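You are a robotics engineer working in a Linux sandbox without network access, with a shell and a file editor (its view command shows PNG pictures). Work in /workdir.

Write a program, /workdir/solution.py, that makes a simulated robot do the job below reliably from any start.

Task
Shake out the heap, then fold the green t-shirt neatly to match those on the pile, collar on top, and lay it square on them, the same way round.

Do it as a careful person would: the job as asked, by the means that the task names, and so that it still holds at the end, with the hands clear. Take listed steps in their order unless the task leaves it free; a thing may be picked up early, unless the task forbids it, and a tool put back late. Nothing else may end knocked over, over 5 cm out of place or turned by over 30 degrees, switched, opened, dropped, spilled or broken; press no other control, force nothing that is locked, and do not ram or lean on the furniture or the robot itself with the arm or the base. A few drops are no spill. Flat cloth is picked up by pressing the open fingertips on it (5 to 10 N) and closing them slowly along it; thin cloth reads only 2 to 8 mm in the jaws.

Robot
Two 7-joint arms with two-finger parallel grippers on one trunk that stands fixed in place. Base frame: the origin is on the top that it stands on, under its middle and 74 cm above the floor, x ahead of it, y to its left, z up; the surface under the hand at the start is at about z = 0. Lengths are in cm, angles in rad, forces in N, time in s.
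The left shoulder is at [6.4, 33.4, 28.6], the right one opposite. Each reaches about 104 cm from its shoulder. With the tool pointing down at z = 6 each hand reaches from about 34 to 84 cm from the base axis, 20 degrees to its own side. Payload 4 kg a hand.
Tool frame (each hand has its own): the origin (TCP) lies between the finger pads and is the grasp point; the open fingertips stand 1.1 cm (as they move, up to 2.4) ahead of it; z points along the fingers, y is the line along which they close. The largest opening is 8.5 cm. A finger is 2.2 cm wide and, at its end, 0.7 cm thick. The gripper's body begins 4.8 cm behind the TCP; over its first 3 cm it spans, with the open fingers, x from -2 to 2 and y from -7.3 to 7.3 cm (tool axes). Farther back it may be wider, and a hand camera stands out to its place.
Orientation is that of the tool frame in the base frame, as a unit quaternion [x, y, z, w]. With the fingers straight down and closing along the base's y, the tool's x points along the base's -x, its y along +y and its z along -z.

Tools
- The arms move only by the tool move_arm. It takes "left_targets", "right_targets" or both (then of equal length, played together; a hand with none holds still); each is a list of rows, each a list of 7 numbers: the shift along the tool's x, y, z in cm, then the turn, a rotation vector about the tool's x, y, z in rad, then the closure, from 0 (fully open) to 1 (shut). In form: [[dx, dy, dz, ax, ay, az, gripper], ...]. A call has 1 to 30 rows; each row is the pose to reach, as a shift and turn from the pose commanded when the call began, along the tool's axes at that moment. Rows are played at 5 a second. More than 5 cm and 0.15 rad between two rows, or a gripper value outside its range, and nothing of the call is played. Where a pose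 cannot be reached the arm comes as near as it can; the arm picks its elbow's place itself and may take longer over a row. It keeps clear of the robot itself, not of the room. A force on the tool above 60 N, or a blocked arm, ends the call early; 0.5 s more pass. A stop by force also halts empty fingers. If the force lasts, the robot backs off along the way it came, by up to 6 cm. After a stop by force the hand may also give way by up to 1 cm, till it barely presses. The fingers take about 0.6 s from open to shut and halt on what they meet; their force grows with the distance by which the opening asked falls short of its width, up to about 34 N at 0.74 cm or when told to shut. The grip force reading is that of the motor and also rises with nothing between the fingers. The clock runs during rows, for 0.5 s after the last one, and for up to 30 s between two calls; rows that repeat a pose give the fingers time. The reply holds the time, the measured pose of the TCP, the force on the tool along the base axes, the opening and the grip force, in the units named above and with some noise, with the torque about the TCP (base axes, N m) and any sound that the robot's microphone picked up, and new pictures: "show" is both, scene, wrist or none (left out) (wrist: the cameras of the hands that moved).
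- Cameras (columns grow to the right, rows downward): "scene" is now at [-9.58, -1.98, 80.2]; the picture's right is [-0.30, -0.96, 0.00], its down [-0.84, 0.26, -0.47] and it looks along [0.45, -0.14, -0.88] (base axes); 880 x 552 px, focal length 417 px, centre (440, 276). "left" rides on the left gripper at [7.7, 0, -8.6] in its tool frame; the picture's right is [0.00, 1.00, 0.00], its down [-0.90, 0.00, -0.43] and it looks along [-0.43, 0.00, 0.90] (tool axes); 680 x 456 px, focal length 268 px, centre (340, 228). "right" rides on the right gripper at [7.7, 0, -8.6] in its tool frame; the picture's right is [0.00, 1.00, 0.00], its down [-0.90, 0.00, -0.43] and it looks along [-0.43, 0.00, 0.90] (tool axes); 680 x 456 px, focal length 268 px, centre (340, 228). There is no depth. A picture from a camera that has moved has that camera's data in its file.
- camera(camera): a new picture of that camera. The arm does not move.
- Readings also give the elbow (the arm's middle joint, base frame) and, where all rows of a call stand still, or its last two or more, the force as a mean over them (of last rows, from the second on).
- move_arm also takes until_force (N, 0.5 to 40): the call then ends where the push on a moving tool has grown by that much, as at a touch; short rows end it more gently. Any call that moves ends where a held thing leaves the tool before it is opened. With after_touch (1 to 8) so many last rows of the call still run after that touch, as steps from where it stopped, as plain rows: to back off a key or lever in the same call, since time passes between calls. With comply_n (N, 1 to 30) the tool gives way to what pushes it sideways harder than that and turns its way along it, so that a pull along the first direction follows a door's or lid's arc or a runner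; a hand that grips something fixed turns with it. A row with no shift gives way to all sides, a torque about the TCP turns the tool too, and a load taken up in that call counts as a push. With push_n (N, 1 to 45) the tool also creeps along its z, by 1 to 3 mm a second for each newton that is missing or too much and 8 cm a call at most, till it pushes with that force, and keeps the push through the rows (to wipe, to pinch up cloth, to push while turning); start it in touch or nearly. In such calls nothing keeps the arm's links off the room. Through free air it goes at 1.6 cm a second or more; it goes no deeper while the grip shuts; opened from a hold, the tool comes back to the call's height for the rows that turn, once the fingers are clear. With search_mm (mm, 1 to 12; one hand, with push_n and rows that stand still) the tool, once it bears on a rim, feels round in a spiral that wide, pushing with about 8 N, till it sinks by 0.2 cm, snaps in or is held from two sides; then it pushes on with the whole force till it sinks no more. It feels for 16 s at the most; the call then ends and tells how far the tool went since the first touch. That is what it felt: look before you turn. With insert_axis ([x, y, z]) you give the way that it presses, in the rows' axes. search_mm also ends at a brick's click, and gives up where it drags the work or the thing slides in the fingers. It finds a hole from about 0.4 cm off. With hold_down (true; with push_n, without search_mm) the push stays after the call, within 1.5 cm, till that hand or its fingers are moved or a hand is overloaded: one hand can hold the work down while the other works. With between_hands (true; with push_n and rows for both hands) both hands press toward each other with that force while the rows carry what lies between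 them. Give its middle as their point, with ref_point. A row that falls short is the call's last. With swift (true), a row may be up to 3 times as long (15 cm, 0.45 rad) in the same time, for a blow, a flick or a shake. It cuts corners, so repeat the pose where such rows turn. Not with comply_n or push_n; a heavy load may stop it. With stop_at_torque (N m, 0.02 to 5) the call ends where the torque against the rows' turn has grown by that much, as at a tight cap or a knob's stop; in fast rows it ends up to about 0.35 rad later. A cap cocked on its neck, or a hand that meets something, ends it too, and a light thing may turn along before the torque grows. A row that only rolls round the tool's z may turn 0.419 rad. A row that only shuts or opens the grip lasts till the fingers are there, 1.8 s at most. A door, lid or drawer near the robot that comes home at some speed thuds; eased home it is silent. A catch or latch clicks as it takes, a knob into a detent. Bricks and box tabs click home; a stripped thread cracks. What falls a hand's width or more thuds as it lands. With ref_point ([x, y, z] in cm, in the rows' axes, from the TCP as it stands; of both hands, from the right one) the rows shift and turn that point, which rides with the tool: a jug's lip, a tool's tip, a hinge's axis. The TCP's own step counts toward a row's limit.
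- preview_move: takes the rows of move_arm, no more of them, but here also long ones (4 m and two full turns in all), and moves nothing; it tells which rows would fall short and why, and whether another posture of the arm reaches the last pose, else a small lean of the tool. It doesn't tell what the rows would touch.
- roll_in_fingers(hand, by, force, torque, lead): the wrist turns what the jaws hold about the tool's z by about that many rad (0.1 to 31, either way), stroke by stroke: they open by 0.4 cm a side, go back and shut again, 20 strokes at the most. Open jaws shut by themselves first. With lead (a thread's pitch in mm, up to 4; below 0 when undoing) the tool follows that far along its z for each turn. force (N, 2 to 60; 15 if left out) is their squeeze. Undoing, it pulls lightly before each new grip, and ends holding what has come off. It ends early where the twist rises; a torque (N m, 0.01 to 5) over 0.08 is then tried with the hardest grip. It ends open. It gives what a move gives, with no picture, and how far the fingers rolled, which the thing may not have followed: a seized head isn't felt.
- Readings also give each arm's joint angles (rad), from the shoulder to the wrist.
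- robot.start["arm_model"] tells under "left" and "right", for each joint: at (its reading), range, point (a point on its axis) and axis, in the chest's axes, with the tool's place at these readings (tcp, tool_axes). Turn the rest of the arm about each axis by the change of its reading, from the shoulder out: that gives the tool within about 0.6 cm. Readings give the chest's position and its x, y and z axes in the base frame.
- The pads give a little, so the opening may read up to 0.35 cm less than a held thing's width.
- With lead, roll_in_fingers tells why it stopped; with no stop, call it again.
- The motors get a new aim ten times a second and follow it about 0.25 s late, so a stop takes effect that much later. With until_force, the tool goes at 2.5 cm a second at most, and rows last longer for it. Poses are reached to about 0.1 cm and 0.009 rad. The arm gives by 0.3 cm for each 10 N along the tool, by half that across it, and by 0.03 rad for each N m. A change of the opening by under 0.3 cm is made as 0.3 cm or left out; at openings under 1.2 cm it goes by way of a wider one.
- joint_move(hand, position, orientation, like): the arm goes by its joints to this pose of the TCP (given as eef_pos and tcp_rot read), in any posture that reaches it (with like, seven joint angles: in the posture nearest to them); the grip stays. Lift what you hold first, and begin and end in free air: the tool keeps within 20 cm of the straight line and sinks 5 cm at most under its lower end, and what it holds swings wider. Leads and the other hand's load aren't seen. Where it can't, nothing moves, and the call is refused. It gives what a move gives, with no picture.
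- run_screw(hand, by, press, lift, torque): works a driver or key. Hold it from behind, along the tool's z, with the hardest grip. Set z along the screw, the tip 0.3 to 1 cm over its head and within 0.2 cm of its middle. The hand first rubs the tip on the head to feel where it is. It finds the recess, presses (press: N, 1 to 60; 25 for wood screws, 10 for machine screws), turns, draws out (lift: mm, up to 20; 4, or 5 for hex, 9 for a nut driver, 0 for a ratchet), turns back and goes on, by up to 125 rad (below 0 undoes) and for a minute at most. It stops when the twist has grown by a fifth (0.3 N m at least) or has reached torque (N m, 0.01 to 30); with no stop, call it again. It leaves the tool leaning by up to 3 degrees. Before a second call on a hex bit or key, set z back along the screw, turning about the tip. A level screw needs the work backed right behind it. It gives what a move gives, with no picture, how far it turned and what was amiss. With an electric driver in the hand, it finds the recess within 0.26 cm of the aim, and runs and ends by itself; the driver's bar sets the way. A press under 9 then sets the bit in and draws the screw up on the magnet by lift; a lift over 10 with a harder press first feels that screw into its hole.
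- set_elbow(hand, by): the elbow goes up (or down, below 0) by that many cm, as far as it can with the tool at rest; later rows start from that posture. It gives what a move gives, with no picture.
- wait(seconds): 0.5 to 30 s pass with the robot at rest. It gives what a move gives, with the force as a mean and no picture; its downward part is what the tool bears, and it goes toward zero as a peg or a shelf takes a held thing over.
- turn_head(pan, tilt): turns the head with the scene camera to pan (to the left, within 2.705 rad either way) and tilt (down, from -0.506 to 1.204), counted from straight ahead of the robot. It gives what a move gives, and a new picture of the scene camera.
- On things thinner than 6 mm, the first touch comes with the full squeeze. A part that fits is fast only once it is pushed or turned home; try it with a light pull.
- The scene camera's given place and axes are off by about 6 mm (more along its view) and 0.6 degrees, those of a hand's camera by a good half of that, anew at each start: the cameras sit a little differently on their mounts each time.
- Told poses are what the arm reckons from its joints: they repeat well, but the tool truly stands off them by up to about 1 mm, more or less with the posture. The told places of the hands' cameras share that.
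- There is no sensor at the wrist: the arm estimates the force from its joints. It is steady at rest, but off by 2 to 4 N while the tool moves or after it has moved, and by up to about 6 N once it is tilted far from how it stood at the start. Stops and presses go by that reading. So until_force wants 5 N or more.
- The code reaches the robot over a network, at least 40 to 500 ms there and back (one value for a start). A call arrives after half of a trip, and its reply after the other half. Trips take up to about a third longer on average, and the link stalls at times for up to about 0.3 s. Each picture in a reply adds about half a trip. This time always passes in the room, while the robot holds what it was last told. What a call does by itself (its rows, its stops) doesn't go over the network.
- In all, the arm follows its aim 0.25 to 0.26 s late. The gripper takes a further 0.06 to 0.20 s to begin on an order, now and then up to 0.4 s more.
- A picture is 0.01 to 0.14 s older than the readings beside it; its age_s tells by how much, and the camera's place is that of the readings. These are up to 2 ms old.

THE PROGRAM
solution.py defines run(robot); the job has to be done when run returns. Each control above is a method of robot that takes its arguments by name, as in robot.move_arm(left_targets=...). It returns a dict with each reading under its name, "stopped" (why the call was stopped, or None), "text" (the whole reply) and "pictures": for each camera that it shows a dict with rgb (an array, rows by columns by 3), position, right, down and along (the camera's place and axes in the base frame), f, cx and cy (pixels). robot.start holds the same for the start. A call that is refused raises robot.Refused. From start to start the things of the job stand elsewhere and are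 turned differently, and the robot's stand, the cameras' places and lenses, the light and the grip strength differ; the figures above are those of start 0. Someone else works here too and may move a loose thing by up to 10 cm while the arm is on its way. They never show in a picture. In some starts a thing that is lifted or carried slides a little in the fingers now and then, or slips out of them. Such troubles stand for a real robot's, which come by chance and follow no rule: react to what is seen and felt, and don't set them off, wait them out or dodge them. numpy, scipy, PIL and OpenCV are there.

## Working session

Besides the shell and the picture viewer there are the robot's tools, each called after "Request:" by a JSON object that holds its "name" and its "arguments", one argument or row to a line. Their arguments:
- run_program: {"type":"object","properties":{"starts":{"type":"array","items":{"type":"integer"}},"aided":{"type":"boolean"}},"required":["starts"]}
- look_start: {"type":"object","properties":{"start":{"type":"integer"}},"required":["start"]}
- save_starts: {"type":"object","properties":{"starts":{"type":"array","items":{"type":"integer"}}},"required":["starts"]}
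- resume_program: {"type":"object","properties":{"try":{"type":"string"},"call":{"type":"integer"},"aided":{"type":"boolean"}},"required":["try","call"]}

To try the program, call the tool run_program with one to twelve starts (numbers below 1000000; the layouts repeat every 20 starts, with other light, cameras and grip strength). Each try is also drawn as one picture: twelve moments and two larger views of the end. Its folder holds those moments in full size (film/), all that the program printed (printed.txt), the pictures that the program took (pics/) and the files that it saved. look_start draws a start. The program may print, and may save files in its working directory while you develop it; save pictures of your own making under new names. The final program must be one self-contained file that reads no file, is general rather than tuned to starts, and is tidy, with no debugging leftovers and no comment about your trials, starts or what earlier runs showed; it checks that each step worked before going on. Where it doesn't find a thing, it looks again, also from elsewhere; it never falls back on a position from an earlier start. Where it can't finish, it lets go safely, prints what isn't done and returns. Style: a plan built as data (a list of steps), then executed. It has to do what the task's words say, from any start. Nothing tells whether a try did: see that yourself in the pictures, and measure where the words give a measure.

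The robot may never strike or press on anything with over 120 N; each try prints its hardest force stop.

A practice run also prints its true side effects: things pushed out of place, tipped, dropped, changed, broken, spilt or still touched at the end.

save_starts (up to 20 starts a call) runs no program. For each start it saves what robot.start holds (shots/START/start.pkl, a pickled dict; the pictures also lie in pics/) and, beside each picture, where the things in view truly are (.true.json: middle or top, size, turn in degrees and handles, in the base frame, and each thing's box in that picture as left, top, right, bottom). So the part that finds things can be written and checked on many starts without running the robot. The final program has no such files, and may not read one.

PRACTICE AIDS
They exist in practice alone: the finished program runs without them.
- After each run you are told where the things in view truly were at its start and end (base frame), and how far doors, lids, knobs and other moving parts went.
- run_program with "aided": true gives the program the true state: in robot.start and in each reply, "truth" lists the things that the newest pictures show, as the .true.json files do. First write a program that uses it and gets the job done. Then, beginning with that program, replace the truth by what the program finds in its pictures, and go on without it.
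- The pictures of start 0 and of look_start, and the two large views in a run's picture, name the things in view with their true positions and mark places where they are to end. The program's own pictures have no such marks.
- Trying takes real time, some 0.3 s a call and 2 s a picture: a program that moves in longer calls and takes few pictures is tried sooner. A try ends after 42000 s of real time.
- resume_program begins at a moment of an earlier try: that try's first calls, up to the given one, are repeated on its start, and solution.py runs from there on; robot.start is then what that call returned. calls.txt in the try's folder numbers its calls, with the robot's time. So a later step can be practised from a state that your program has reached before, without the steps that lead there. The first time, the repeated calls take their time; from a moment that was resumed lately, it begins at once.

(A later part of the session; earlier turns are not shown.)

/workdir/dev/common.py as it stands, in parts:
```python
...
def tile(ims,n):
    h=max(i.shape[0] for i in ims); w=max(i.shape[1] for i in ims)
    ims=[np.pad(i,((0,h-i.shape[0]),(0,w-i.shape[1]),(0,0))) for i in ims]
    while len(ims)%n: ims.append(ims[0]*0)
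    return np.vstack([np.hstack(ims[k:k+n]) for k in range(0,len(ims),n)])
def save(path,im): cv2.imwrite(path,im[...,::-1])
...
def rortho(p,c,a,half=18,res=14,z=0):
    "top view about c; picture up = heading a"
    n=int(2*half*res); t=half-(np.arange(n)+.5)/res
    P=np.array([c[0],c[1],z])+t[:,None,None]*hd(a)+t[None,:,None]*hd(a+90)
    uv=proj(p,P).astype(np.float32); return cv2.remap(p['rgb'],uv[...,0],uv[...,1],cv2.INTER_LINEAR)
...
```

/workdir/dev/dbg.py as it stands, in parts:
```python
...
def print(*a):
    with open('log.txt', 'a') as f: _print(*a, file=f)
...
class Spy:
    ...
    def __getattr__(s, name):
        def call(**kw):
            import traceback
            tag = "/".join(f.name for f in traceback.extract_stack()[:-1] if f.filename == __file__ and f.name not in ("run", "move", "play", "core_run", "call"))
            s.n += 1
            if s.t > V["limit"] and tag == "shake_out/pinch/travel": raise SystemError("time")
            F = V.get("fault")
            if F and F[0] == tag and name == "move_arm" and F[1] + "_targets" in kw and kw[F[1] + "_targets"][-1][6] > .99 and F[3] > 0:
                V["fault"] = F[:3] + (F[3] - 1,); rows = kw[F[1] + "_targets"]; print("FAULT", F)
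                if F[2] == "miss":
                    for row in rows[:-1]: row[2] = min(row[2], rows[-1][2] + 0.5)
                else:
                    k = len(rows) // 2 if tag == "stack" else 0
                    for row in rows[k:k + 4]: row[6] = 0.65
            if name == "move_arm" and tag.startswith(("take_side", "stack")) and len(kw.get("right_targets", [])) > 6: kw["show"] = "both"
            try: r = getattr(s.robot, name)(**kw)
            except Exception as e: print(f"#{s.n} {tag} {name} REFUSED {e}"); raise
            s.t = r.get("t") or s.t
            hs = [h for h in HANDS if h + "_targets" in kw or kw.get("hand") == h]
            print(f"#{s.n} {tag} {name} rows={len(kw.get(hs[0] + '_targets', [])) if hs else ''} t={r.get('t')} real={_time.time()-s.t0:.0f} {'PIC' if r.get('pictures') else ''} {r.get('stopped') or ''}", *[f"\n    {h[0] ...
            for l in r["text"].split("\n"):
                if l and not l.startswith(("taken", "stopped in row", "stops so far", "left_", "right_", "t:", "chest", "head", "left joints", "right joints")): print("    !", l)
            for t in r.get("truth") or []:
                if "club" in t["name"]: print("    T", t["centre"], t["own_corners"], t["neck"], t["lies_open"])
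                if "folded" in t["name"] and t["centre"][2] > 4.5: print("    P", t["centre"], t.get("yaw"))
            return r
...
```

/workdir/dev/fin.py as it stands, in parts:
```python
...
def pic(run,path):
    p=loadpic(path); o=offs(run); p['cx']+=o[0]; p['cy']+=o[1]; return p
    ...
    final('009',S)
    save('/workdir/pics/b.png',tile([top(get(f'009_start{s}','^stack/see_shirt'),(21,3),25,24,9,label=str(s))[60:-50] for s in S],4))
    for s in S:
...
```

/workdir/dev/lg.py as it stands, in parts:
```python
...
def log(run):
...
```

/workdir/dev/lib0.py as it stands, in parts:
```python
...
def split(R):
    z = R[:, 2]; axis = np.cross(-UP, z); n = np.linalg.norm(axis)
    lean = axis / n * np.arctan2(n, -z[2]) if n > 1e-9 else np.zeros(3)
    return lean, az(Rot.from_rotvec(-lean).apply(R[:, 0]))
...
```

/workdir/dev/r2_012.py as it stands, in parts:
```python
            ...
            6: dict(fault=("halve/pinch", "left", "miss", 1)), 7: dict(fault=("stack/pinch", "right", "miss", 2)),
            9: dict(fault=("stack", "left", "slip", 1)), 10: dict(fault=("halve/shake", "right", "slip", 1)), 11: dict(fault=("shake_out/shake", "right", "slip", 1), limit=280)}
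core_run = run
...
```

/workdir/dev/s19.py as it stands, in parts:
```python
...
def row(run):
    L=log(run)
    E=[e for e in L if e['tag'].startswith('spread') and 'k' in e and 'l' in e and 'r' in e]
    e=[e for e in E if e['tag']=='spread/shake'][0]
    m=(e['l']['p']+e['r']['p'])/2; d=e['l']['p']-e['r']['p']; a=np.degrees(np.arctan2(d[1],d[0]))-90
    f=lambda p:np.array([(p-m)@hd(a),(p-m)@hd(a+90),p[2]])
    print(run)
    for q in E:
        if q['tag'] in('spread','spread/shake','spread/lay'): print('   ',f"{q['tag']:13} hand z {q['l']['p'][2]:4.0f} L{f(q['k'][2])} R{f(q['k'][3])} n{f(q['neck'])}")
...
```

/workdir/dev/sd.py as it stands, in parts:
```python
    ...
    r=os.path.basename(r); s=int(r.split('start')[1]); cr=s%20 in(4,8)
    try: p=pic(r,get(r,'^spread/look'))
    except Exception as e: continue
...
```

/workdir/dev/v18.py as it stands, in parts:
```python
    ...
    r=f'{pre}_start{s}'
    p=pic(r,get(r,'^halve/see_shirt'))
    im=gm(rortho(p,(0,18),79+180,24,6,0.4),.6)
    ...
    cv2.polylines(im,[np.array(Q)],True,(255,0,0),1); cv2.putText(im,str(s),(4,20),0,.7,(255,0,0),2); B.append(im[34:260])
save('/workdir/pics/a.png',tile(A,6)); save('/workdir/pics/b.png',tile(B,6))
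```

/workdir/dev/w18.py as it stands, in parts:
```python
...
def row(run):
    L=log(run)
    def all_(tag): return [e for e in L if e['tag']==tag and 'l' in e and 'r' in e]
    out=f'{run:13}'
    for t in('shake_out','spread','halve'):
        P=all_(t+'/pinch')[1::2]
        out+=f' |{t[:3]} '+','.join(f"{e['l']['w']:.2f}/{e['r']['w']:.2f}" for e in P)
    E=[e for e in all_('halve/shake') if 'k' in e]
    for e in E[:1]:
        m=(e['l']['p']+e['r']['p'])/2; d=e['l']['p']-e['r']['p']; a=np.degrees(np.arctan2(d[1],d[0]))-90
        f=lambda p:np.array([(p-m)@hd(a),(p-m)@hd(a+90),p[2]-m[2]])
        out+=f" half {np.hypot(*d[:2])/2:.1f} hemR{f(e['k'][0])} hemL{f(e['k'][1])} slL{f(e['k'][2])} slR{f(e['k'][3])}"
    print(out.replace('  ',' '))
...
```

```bash
cd /workdir/dev; cat > v20.py <<'EOF'
from fin import *
np.set_printoptions(precision=1,suppress=True,floatmode='fixed',sign=' ')
A=[]
bad=['018_start184','018_start248','019_start288','019_start308','019_start344','019_start364']
good=['018_start204','018_start228','019_start284','019_start304','019_start348','019_start388']
for r in bad+good:
    p=pic(r,get(r,'^spread/look'))
    im=gm(rortho(p,(-12,16),79+180,14,10,0.4),.6); cv2.putText(im,r[-3:],(4,20),0,.7,(255,0,0),2); A.append(im)
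for r in bad+good+['018_start224','019_start328','019_start368']:
    L=log(r); 
    g=lambda t,k=0:[e for e in L if e['tag']==t and 'k' in e and 'l' in e and 'r' in e][k]
    a=g('shake_out/pinch',1); b=g('shake_out/shake'); c=g('spread/shake'); d=g('halve/shake')
    def fr(e):
        m=(e['l']['p']+e['r']['p'])/2; d=e['l']['p']-e['r']['p']; a=np.degrees(np.arctan2(d[1],d[0]))-90
        return lambda p:np.array([(p-m)@hd(a),(p-m)@hd(a+90),p[2]-m[2]+2.4])
    print(r[-3:],'G1 w',a['l']['w'],a['r']['w'],'hang slL',fr(b)(b['k'][2]),'hemR/L',fr(b)(b['k'][0]),fr(b)(b['k'][1]),'neck',fr(b)(b['neck']),'| G2 hemR/L',fr(c)(c['k'][0]),fr(c)(c['k'][1]),'| G3 slL',fr(d)(d['k'][2]))
save('/workdir/pics/a.png',tile(A,6))
A=[]
for r in bad:
    p=pic(r,get(r,'^halve/see_shirt'))
    im=gm(rortho(p,(-14,18),79+180,11,24,0.4),.6); cv2.putText(im,r[-3:],(4,20),0,.7,(255,0,0),2); A.append(im)
save('/workdir/pics/b.png',tile(A,3))
EOF
python3 v20.py
```

```text
184 G1 w 0.32 0.41 hang slL [-0.0 22.6 -0.3] hemR/L [  1.0 -16.8 -25.8] [  2.4  11.7 -26.0] neck [ -1.5  -0.4 -10.0] | G2 hemR/L [  2.0 -14.6  -1.8] [ 2.2 16.1 -1.2] | G3 slL [-0.0 12.6  0.9]
248 G1 w 0.27 0.27 hang slL [-0.0 23.0  0.3] hemR/L [  0.5 -17.2 -26.2] [  2.1  11.8 -26.5] neck [ -2.8   0.2 -10.1] | G2 hemR/L [  2.3 -15.4  -0.7] [ 1.8 16.0 -1.7] | G3 slL [-1.1 14.1 -0.2]
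288 G1 w 0.29 0.4 hang slL [-0.1 22.6 -0.8] hemR/L [  0.5 -17.7 -25.8] [  1.7  11.4 -25.9] neck [-1.1 -0.9 -9.7] | G2 hemR/L [  2.0 -14.5   0.7] [ 1.7 16.3 -1.5] | G3 slL [-0.6 14.3 -0.2]
308 G1 w 0.32 0.32 hang slL [-0.1 22.7  0.4] hemR/L [  0.4 -17.3 -25.7] [  2.1  11.4 -26.0] neck [-1.8 -0.5 -9.9] | G2 hemR/L [  1.5 -15.9  -0.4] [ 2.0 16.1 -1.5] | G3 slL [  0.2  15.0   1.5]
344 G1 w 0.29 0.32 hang slL [ 0.0 22.4 -0.4] hemR/L [  0.6 -17.1 -26.2] [  2.6  11.8 -26.3] neck [-2.7 -0.5 -9.5] | G2 hemR/L [  2.3 -14.8  -0.5] [ 2.3 14.8 -0.7] | G3 slL [-0.1 13.6  0.9]
364 G1 w 0.27 0.31 hang slL [ 0.1 22.5 -0.3] hemR/L [ -0.1 -17.0 -26.0] [  2.0  11.9 -26.1] neck [-2.2 -0.5 -9.8] | G2 hemR/L [  2.2 -15.8  -0.2] [ 1.9 16.1 -1.6] | G3 slL [-0.2 14.1  1.0]
204 G1 w 0.36 0.27 hang slL [ 0.1 22.7 -0.1] hemR/L [  0.6 -13.9 -30.8] [  0.3  16.4 -29.5] neck [ -3.9   1.1 -10.6] | G2 hemR/L [  1.2 -16.3  -0.5] [ 1.3 16.1 -1.7] | G3 slL [ 3.5 16.6 -8.3]
228 G1 w 0.24 0.32 hang slL [ 0.5 22.0 -0.7] hemR/L [  0.4 -17.8 -26.6] [  1.4  12.0 -27.2] neck [ -1.8  -0.3 -11.2] | G2 hemR/L [  2.0 -15.8  -1.4] [ 1.5 16.2 -1.9] | G3 slL [ 5.1 16.0 -8.2]
284 G1 w 0.24 0.32 hang slL [-0.3 22.8 -1.1] hemR/L [ -0.1 -17.6 -25.9] [  1.7  11.6 -26.4] neck [ -2.1  -0.4 -10.0] | G2 hemR/L [  0.7 -15.2  -1.1] [ 2.5 16.0 -0.5] | G3 slL [-4.4 16.9 -6.9]
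304 G1 w 0.32 0.28 hang slL [  0.0  21.6   0.1] hemR/L [  0.7 -17.3 -27.2] [  0.9  12.6 -27.1] neck [ -0.7  -1.6 -10.4] | G2 hemR/L [  1.9 -16.4  -1.5] [ 1.3 16.5 -1.8] | G3 slL [-0.8 18.6 -8.8]
348 G1 w 0.4 0.27 hang slL [-0.0 22.7  0.5] hemR/L [  0.4 -13.6 -30.4] [  0.1  16.2 -28.8] neck [ -2.4   0.8 -10.8] | G2 hemR/L [  1.0 -16.5  -0.5] [ 0.4 15.1 -0.8] | G3 slL [-2.2 17.2 -9.5]
388 G1 w 0.36 0.36 hang slL [-0.0 22.9  0.4] hemR/L [  0.8 -14.2 -30.5] [  0.0  16.4 -29.2] neck [ -2.3   0.6 -10.9] | G2 hemR/L [ -0.2 -15.0  -1.6] [ 1.0 15.4 -0.9] | G3 slL [ 2.0 18.8 -9.3]
224 G1 w 0.32 0.24 hang slL [ 0.3 23.5 -1.5] hemR/L [  0.2 -13.6 -30.2] [  0.0  16.0 -28.6] neck [ -2.5   0.5 -10.8] | G2 hemR/L [  0.6 -14.9  -1.1] [ 1.3 15.4 -1.2] | G3 slL [-2.1 16.7  0.0]
328 G1 w 0.35 0.27 hang slL [-0.0 22.5  0.4] hemR/L [  1.0 -14.3 -30.9] [ -0.3  16.3 -29.4] neck [ -3.6   0.9 -10.6] | G2 hemR/L [  0.4 -13.9  -0.6] [-0.0 15.4 -0.0] | G3 slL [ 5.4 15.8 -8.1]
368 G1 w 0.28 0.32 hang slL [-0.2 23.0 -1.1] hemR/L [ -0.0 -17.2 -26.2] [  2.5  11.7 -26.2] neck [-2.0 -0.2 -9.2] | G2 hemR/L [  2.1 -15.4  -1.6] [ 2.3 14.6 -1.0] | G3 slL [ 3.2 20.3 -6.4]
```

View /workdir/pics/a.png

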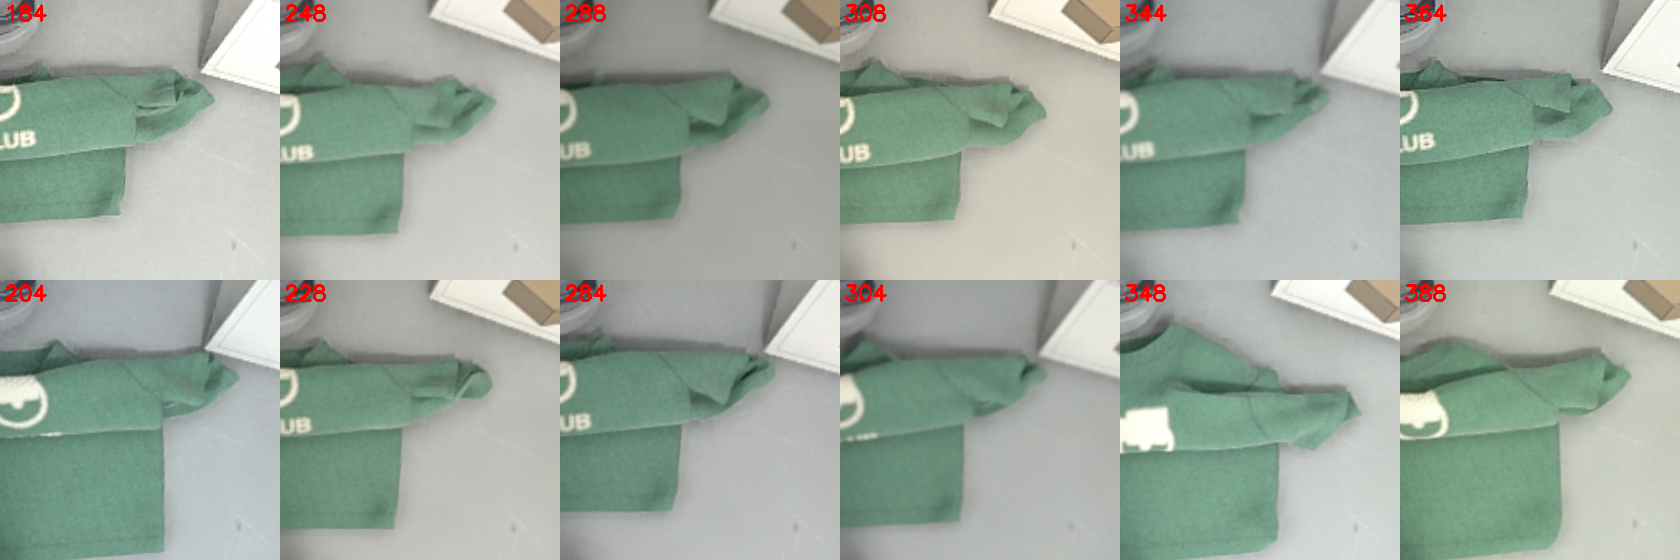

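View /workdir/pics/b.png

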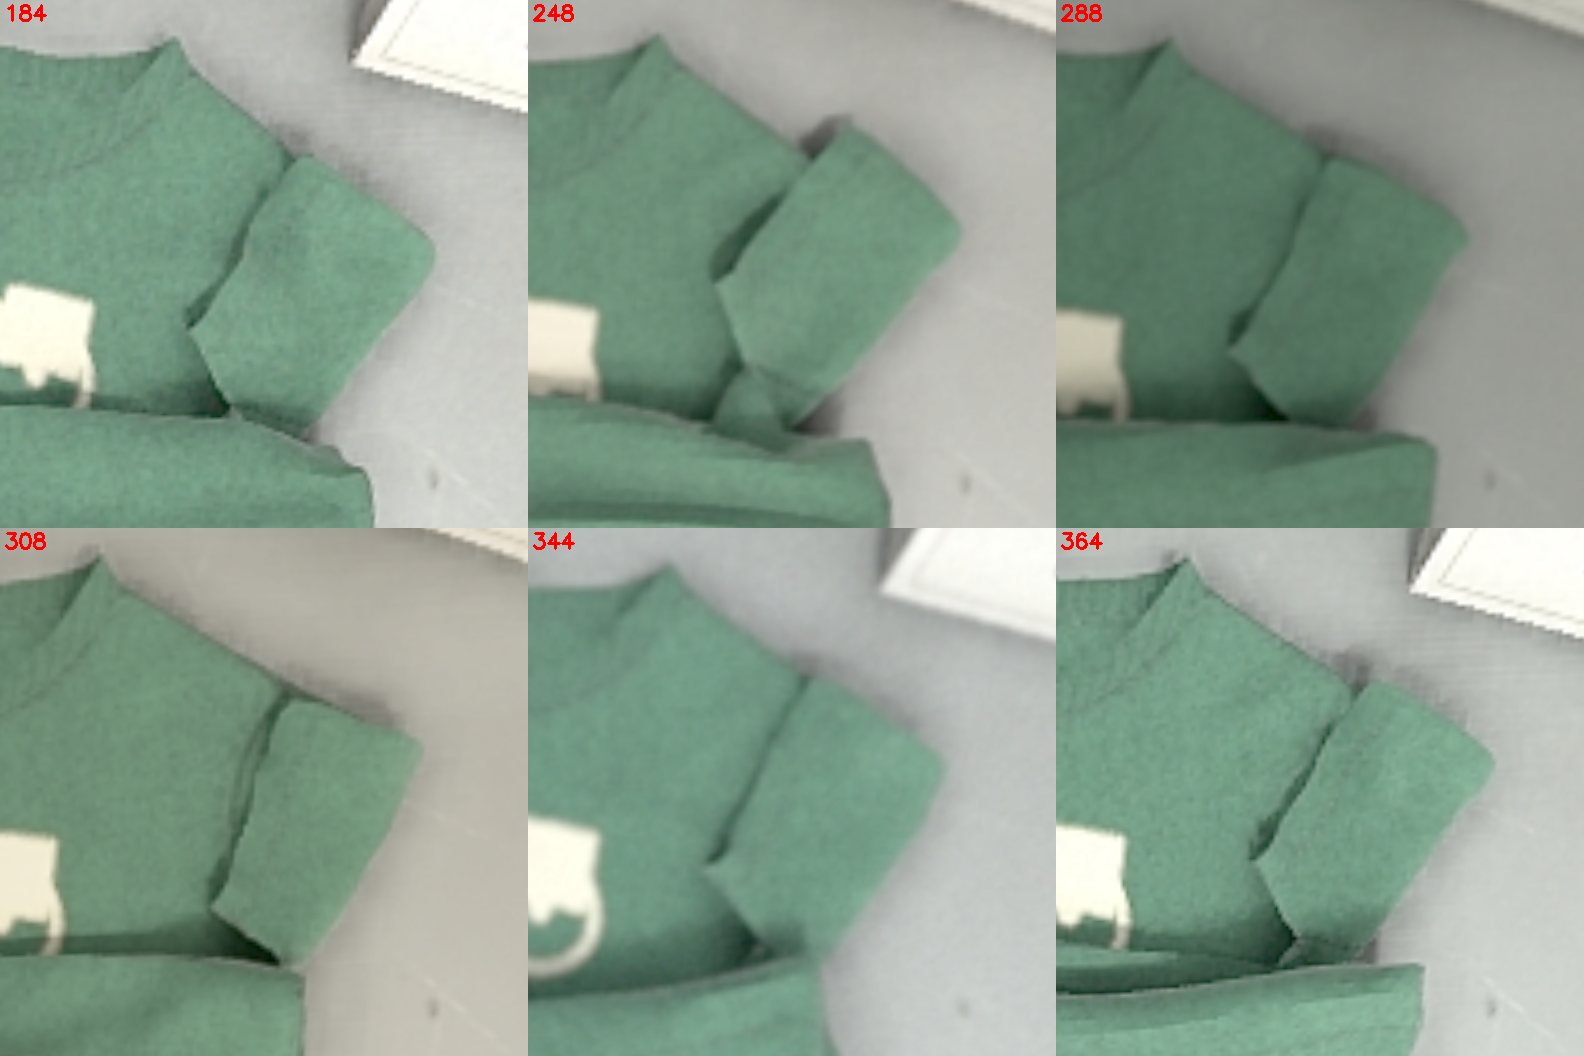

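```bash
cd /workdir/dev; cat > p20.py <<'EOF'
from fin import *
np.set_printoptions(precision=1,suppress=True,floatmode='fixed',sign=' ')
import glob,sys
rows=[]
for r in sorted(glob.glob('/workdir/runs/01[23789]_*')):
    r=os.path.basename(r); s=int(r.split('start')[1])
    try:
        L=log(r); T=open(f'/workdir/runs/{r}/log.txt').read()
        g=lambda t,k=0:[e for e in L if e['tag']==t and 'k' in e and 'l' in e and 'r' in e][k]
        a0=g('shake_out/pinch',0); b=g('shake_out/shake'); c=g('spread/shake')
    except Exception as ex: continue
    def fr(e):
        m=(e['l']['p']+e['r']['p'])/2; d=e['l']['p']-e['r']['p']; a=np.degrees(np.arctan2(d[1],d[0]))-90
        return lambda p:np.array([(p-m)@hd(a),(p-m)@hd(a+90),p[2]-m[2]+2.4])
    G=re.findall(r'G1 Pose\(tip=array\((\[.*?\])\), yaw=(\S+), lean=array\((\[.*?\])\)\)',T)[:2]
    out=f'{r:13}'
    for (t,y,l),k in zip(G,(2,3)):
        t=np.array(eval(t)); l=np.array(eval(l)); o=a0['k'][k]-a0['c']; ao=np.degrees(np.arctan2(o[1],o[0])); d=t-a0['k'][k]
        out+=f" | off({d@hd(ao):+.1f},{d@hd(ao+90):+.1f}) yaw {(float(y)-ao+180)%360-180:+4.0f} lean({l@hd(ao):+3.0f},{l@hd(ao+90):+3.0f})"
    out+=f" | slL{fr(b)(b['k'][2])} slR{fr(b)(b['k'][3])} hemL{fr(b)(b['k'][1])} | neck {fr(c)(c['neck'])[1]:+.1f} slL {fr(c)(c['k'][2])[0]:+.1f}"
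    rows.append((s%20 in(4,8),s%20,out))
for x in sorted(rows): print(x[2])
EOF
python3 p20.py
```

```text
012_start0    | slL[ 0.1 23.9 -1.1] slR[ -0.9 -23.4  -0.8] hemL[  0.8  16.2 -27.7] | neck +1.1 slL +2.0
013_start0    | off(+0.0,+0.4) yaw -171 lean( -8, -1) | off(+0.8,+0.1) yaw   +9 lean( -8, -1) | slL[ 0.4 23.2 -1.0] slR[  0.0 -22.4  -0.1] hemL[ -0.0  15.8 -28.9] | neck +0.2 slL +2.1
012_start1    | slL[ 0.3 23.4 -1.1] slR[ -1.0 -23.5  -1.0] hemL[  0.2  15.6 -28.2] | neck +0.4 slL +1.6
013_start1    | off(+0.4,+0.3) yaw -171 lean( -8, -1) | off(+0.8,+0.1) yaw   +8 lean( -8, -1) | slL[ 0.4 22.7 -0.9] slR[ -0.1 -23.2  -1.5] hemL[  0.1  15.7 -29.1] | neck +0.2 slL +2.5
012_start2    | slL[ 0.3 23.6 -1.0] slR[ -0.2 -23.3  -1.3] hemL[  0.4  15.6 -28.5] | neck +1.0 slL +2.0
013_start2    | off(-0.1,+0.4) yaw -169 lean( -8, -1) | off(+1.1,+0.3) yaw   +9 lean( -8, -1) | slL[ 0.1 23.3 -0.9] slR[ -0.2 -22.9  -0.7] hemL[  0.2  16.3 -29.1] | neck +0.9 slL +1.9
012_start3    | slL[-0.0 21.5  1.1] slR[ -0.0 -21.6  -0.3] hemL[  0.4  12.3 -26.5] | neck +1.1 slL +1.9
013_start3    | off(-0.0,+0.6) yaw -169 lean( -8, -1) | off(+0.9,+0.1) yaw   +9 lean( -8, -1) | slL[-0.0 23.0  0.4] slR[  0.1 -22.8  -1.4] hemL[ -0.1  16.3 -28.3] | neck +0.7 slL +2.9
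012_start5    | slL[ 0.3 23.6 -0.9] slR[ -0.2 -22.7  -0.8] hemL[  0.5  15.7 -28.2] | neck +4.1 slL +3.5
013_start5    | off(+0.2,+0.7) yaw -168 lean( -8, -2) | off(+0.8,+0.4) yaw  +10 lean( -8, -1) | slL[-0.0 22.7  0.4] slR[ -1.0 -23.2  -1.1] hemL[ -0.0  15.9 -28.6] | neck -0.2 slL +1.7
012_start6    | slL[-0.0 23.7  0.5] slR[ -0.3 -23.3  -1.1] hemL[  0.2  16.1 -27.7] | neck +0.6 slL +2.7
013_start6    | off(+0.1,+0.5) yaw -170 lean( -8, -1) | off(+0.9,+0.3) yaw  +10 lean( -8, -1) | slL[-0.0 23.0  0.5] slR[  0.1 -22.7  -1.4] hemL[ -0.1  16.0 -28.3] | neck +0.6 slL +2.6
012_start7    | slL[-0.0 23.5  0.4] slR[ -0.1 -23.7  -0.4] hemL[  0.4  16.3 -27.4] | neck +0.7 slL +3.0
012_start9    | slL[ 0.5 22.0 -0.7] slR[  1.5 -22.2  -1.0] hemL[  1.5  11.0 -26.6] | neck -0.2 slL +2.6
013_start9    | off(+0.2,+0.3) yaw -170 lean( -8, -1) | off(+1.0,+0.2) yaw  -42 lean( +6, -5) | slL[ 0.4 21.8 -0.7] slR[  1.5 -22.3  -1.3] hemL[  1.4  10.7 -26.6] | neck -0.5 slL +2.3
012_start10   | slL[ 0.1 23.7 -1.2] slR[  0.2 -23.4  -1.2] hemL[ -0.2  16.4 -27.5] | neck +0.2 slL +1.3
013_start10   | off(+0.0,+0.4) yaw -169 lean(+20, +4) | off(+0.9,+0.3) yaw   +9 lean(-16, -3) | slL[ 0.3 22.2 -1.2] slR[  0.3 -21.7  -1.1] hemL[  0.0  16.5 -28.2] | neck -1.4 slL +1.5
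013_start11   | off(-0.0,+0.8) yaw -169 lean( -8, -2) | off(+0.7,+0.2) yaw   +9 lean( -8, -1) | slL[  0.1  23.0   0.5] slR[ -4.9  15.1 -39.0] hemL[  9.4  21.0 -29.3] | neck -6.5 slL +2.8
013_start14   | off(+0.1,+0.5) yaw -169 lean( -8, -1) | off(+0.7,+0.3) yaw   +9 lean( -8, -1) | slL[ 0.3 22.6 -0.7] slR[ -0.9 -23.6  -1.5] hemL[  1.7  11.8 -26.2] | neck +0.6 slL -6.1
012_start4    | slL[-0.0 23.3  0.5] slR[  0.0 -23.1   0.1] hemL[  0.4  16.4 -27.6] | neck +0.6 slL +3.8
013_start4    | off(-0.2,+0.6) yaw  +21 lean(-20, -8) | off(+0.5,+0.5) yaw  +10 lean( -8, -1) | slL[-0.0 22.0  0.2] slR[  0.0 -22.5  -0.8] hemL[  0.2  16.9 -29.6] | neck -0.9 slL -5.3
017_start104  | off(-0.2,+0.5) yaw  +21 lean(-20, -8) | off(+0.7,+0.5) yaw  +10 lean( -8, -1) | slL[-0.0 21.9 -0.1] slR[ -0.3 -22.6  -1.5] hemL[  1.2  12.2 -26.2] | neck +1.1 slL -6.3
017_start124  | off(-0.0,+0.7) yaw  +21 lean(-20, -7) | off(+0.7,+0.3) yaw  +10 lean( -8, -1) | slL[ 0.1 22.8 -0.7] slR[  0.2 -23.4  -1.4] hemL[ -0.0  16.2 -28.2] | neck +1.5 slL -5.1
017_start144  | off(+0.1,+0.6) yaw  +21 lean(-20, -7) | off(+0.8,+0.2) yaw   +9 lean( -8, -1) | slL[-0.0 23.0  0.1] slR[ -0.1 -23.3  -0.8] hemL[  0.8  16.2 -29.2] | neck +0.7 slL -5.6
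017_start164  | off(+0.3,+0.6) yaw  +21 lean(-19, -7) | off(+1.4,+0.3) yaw  +30 lean( -7, -4) | slL[ 0.6 23.0 -1.3] slR[ -0.1 -21.8  -0.0] hemL[  0.7  15.9 -29.0] | neck +0.8 slL -4.9
017_start24   | off(+0.0,+0.4) yaw  +21 lean(-20, -7) | off(+1.0,+0.3) yaw   +9 lean( -8, -1) | slL[ 0.1 22.8 -0.2] slR[ -0.3 -22.9  -0.6] hemL[  1.9  12.4 -25.8] | neck +1.3 slL -5.3
018_start184  | off(+0.0,+0.6) yaw  +21 lean(-20, -8) | off(+0.8,+0.5) yaw  +10 lean( -8, -1) | slL[-0.0 22.6 -0.3] slR[  0.0 -22.3   0.3] hemL[  2.4  11.7 -26.0] | neck +4.5 slL -5.9
018_start204  | off(+0.2,+0.6) yaw  +21 lean(-19, -7) | off(+1.1,+0.3) yaw  +10 lean( -8, -1) | slL[ 0.1 22.7 -0.1] slR[ -0.0 -22.8  -1.0] hemL[  0.3  16.4 -29.5] | neck +1.2 slL -4.9
018_start224  | off(+0.0,+0.4) yaw  +21 lean(-20, -8) | off(+0.8,+0.5) yaw   +9 lean( -8, -1) | slL[ 0.3 23.5 -1.5] slR[  0.0 -23.4  -1.5] hemL[  0.0  16.0 -28.6] | neck +1.2 slL -5.3
018_start244  | off(+0.1,+0.6) yaw  +21 lean(-20, -8) | off(+1.0,+0.4) yaw  +10 lean( -8, -1) | slL[ 0.5 23.5 -1.4] slR[  0.4 -23.0  -1.4] hemL[  0.8  16.4 -29.3] | neck +0.9 slL +1.1
018_start264  | off(+0.2,+0.5) yaw  +21 lean(-20, -8) | off(+1.0,+0.5) yaw  +10 lean( -8, -1) | slL[ 0.1 23.2 -1.6] slR[ -0.0 -22.9  -0.7] hemL[  0.3  15.9 -29.9] | neck +0.3 slL -5.7
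019_start284  | off(+0.1,+0.5) yaw  +21 lean(-20, -7) | off(+0.9,+0.3) yaw   +9 lean( -8, -1) | slL[-0.3 22.8 -1.1] slR[ -0.3 -23.1  -0.3] hemL[  1.7  11.6 -26.4] | neck +1.2 slL +1.2
019_start304  | off(-0.1,+0.6) yaw  +22 lean(-20, -8) | off(+0.6,+0.2) yaw   +9 lean( -8, -1) | slL[  0.0  21.6   0.1] slR[ -0.3 -21.1  -0.5] hemL[  0.9  12.6 -27.1] | neck +0.6 slL +1.2
019_start324  | off(+0.3,+0.4) yaw  +21 lean(-20, -8) | off(+0.7,+0.6) yaw   +9 lean( -8, -1) | slL[ 0.1 21.5 -0.8] slR[ -0.2 -22.5  -0.5] hemL[  0.8  11.7 -27.6] | neck +1.2 slL -4.2
019_start344  | off(+0.1,+0.6) yaw  +21 lean(-20, -8) | off(+0.7,+0.3) yaw  +10 lean( -8, -1) | slL[ 0.0 22.4 -0.4] slR[ -0.5 -23.4  -0.5] hemL[  2.6  11.8 -26.3] | neck +3.4 slL -5.2
019_start364  | off(+0.1,+0.6) yaw  +21 lean(-20, -8) | off(+0.8,+0.3) yaw  +10 lean( -8, -1) | slL[ 0.1 22.5 -0.3] slR[ -0.4 -23.3  -0.4] hemL[  2.0  11.9 -26.1] | neck +3.1 slL -5.5
019_start384  | off(-0.2,+0.7) yaw  +22 lean(-20, -8) | off(+0.8,+0.3) yaw   +9 lean( -8, -1) | slL[ 0.0 22.9 -0.1] slR[ -1.0 -23.0  -0.8] hemL[  0.3  16.2 -28.4] | neck +0.7 slL +2.2
012_start8    | slL[-0.0 23.2  0.4] slR[ -0.8 -23.6  -1.3] hemL[  0.8  16.7 -28.4] | neck +0.8 slL -4.6
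013_start8    | off(+0.2,+0.7) yaw  +12 lean(-11, -2) | off(+1.0,+0.3) yaw  +10 lean( -8, -1) | slL[  0.0  22.7   0.3] slR[ -0.2 -22.8  -0.8] hemL[  0.3  16.5 -29.1] | neck +0.9 slL -4.4
017_start108  | off(+0.4,+0.6) yaw  +11 lean(-11, -2) | off(+0.9,+0.2) yaw   +9 lean( -8, -1) | slL[  0.0  22.5   0.4] slR[ -0.0 -23.0  -0.9] hemL[  0.1  16.3 -29.0] | neck +0.4 slL -4.5
017_start128  | off(+0.1,+0.5) yaw  +11 lean(-12, -2) | off(+0.8,+0.2) yaw   +8 lean( -8, -1) | slL[  0.1  23.2   0.2] slR[  0.1 -23.1  -1.5] hemL[  0.0  16.5 -29.1] | neck +0.7 slL -5.2
017_start148  | off(+0.1,+0.6) yaw  +10 lean(-11, -2) | off(+1.1,+0.2) yaw   +9 lean( -8, -1) | slL[  0.0  22.7   0.5] slR[  0.1 -21.7  -0.6] hemL[  0.2  16.4 -29.0] | neck +0.3 slL -0.2
017_start168  | off(-0.1,+0.6) yaw  +11 lean(-11, -2) | off(+0.7,+0.2) yaw   +9 lean( -8, -1) | slL[  0.0  23.2   1.0] slR[ -0.0 -23.6  -0.6] hemL[  0.5  16.8 -27.9] | neck +1.2 slL -4.8
017_start28   | off(+0.2,+0.7) yaw  +11 lean(-11, -2) | off(+1.1,+0.1) yaw   +9 lean( -8, -1) | slL[  0.0  22.6   0.4] slR[ -0.3 -23.0  -1.0] hemL[  0.4  16.1 -29.4] | neck +0.2 slL -5.2
018_start188  | off(+0.0,+0.4) yaw  +11 lean(-12, -2) | off(+1.0,+0.4) yaw   +9 lean( -8, -1) | slL[ 0.2 23.3 -1.4] slR[ -0.1 -22.8  -0.6] hemL[ -0.2  16.0 -29.6] | neck -0.5 slL -4.9
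018_start208  | off(+0.0,+0.5) yaw  +11 lean(-12, -2) | off(+0.6,+0.2) yaw   +9 lean( -8, -1) | slL[  0.1  20.0   0.4] slR[ -0.2 -20.9  -1.5] hemL[ -0.0  15.9 -28.3] | neck -7.4 slL -1.2
018_start228  | off(+0.1,+0.4) yaw  +11 lean(-12, -2) | off(+0.9,+0.4) yaw   +9 lean( -8, -1) | slL[ 0.5 22.0 -0.7] slR[ -0.4 -22.1  -0.6] hemL[  1.4  12.0 -27.2] | neck +0.7 slL -5.3
018_start248  | off(+0.2,+0.4) yaw  +11 lean(-12, -2) | off(+0.9,+0.4) yaw   +9 lean( -8, -1) | slL[-0.0 23.0  0.3] slR[ -0.2 -23.1  -0.9] hemL[  2.1  11.8 -26.5] | neck +2.6 slL -5.5
018_start268  | off(+0.0,+0.3) yaw  +11 lean(-12, -2) | off(+0.9,+0.3) yaw   +9 lean( -8, -1) | slL[ 0.6 23.3 -1.1] slR[ -0.2 -23.1  -1.3] hemL[  0.3  15.8 -29.0] | neck +2.3 slL +2.3
019_start288  | off(+0.2,+0.4) yaw  +11 lean(-12, -2) | off(+0.7,+0.4) yaw  +10 lean( -8, -1) | slL[-0.1 22.6 -0.8] slR[ -0.1 -22.4   0.1] hemL[  1.7  11.4 -25.9] | neck +2.3 slL -5.9
019_start308  | off(+0.1,+0.6) yaw  +12 lean(-11, -2) | off(+0.8,+0.4) yaw  +10 lean( -8, -1) | slL[-0.1 22.7  0.4] slR[ -0.2 -22.2  -0.5] hemL[  2.1  11.4 -26.0] | neck +2.3 slL -4.7
019_start328  | off(+0.3,+0.7) yaw  +12 lean(-11, -2) | off(+1.1,+0.2) yaw   +9 lean( -8, -1) | slL[-0.0 22.5  0.4] slR[ -0.7 -23.4  -1.6] hemL[ -0.3  16.3 -29.4] | neck -0.1 slL -4.6
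019_start348  | off(+0.0,+0.5) yaw  +11 lean(-11, -2) | off(+1.0,+0.2) yaw   +8 lean( -8, -1) | slL[-0.0 22.7  0.5] slR[ -1.0 -23.0  -1.1] hemL[  0.1  16.2 -28.8] | neck +1.9 slL -5.5
019_start368  | off(+0.1,+0.4) yaw  +11 lean(-12, -2) | off(+0.6,+0.3) yaw   +9 lean( -8, -1) | slL[-0.2 23.0 -1.1] slR[ -0.4 -23.3  -0.5] hemL[  2.5  11.7 -26.2] | neck +1.2 slL -6.6
019_start388  | off(+0.1,+0.6) yaw  +11 lean(-11, -2) | off(+0.9,+0.4) yaw   +9 lean( -8, -1) | slL[-0.0 22.9  0.4] slR[  0.1 -23.2  -0.8] hemL[  0.0  16.4 -29.2] | neck -0.9 slL -4.7
```

```bash
cd /workdir/dev; ls; wc -l c1.py c2.py c3.py c4.py; grep -n 'V\[' c*.py | grep -v _0
```

```text
a13.py
c1.py
c1_009.py
c1_011.py
c1_012.py
c1_013.py
c1_016.py
c1_018.py
c2.py
c2_009.py
c2_011.py
c2_012.py
c2_013.py
c2_016.py
c2_018.py
c3.py
c3_008.py
c3_009.py
c3_011.py
c3_012.py
c3_013.py
c3_016.py
c3_018.py
c4.py
c4_012.py
c4_013.py
c4_016.py
c4_018.py
c68.py
cl.py
cl2.py
cl3.py
common.py
core12.py
dbg.py
dbg_012.py
dry.sh
e18.py
e19.py
e9.py
ev.py
f11.py
f19.py
fake.py
fin.py
final_016.py
g19.py
g20.py
h19.py
h9.py
kin.py
l48.py
lg.py
lib0.py
m9.py
mk.py
p1.py
p2.py
p20.py
p3.py
p4.py
q.py
r1.py
r1_009.py
r2.py
r2_012.py
r3.py
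reg.py
s1.py
s11.py
s18.py
s19.py
s9.py
sd.py
t.py
t2.py
t3.py
t4.py
v18.py
v19.py
v20.py
v8.py
w18.py
w9.py
z2d.py
  271 c1.py
  200 c2.py
  369 c3.py
   41 c4.py
  881 total
c3.py:292:        if V["dip"]:
```

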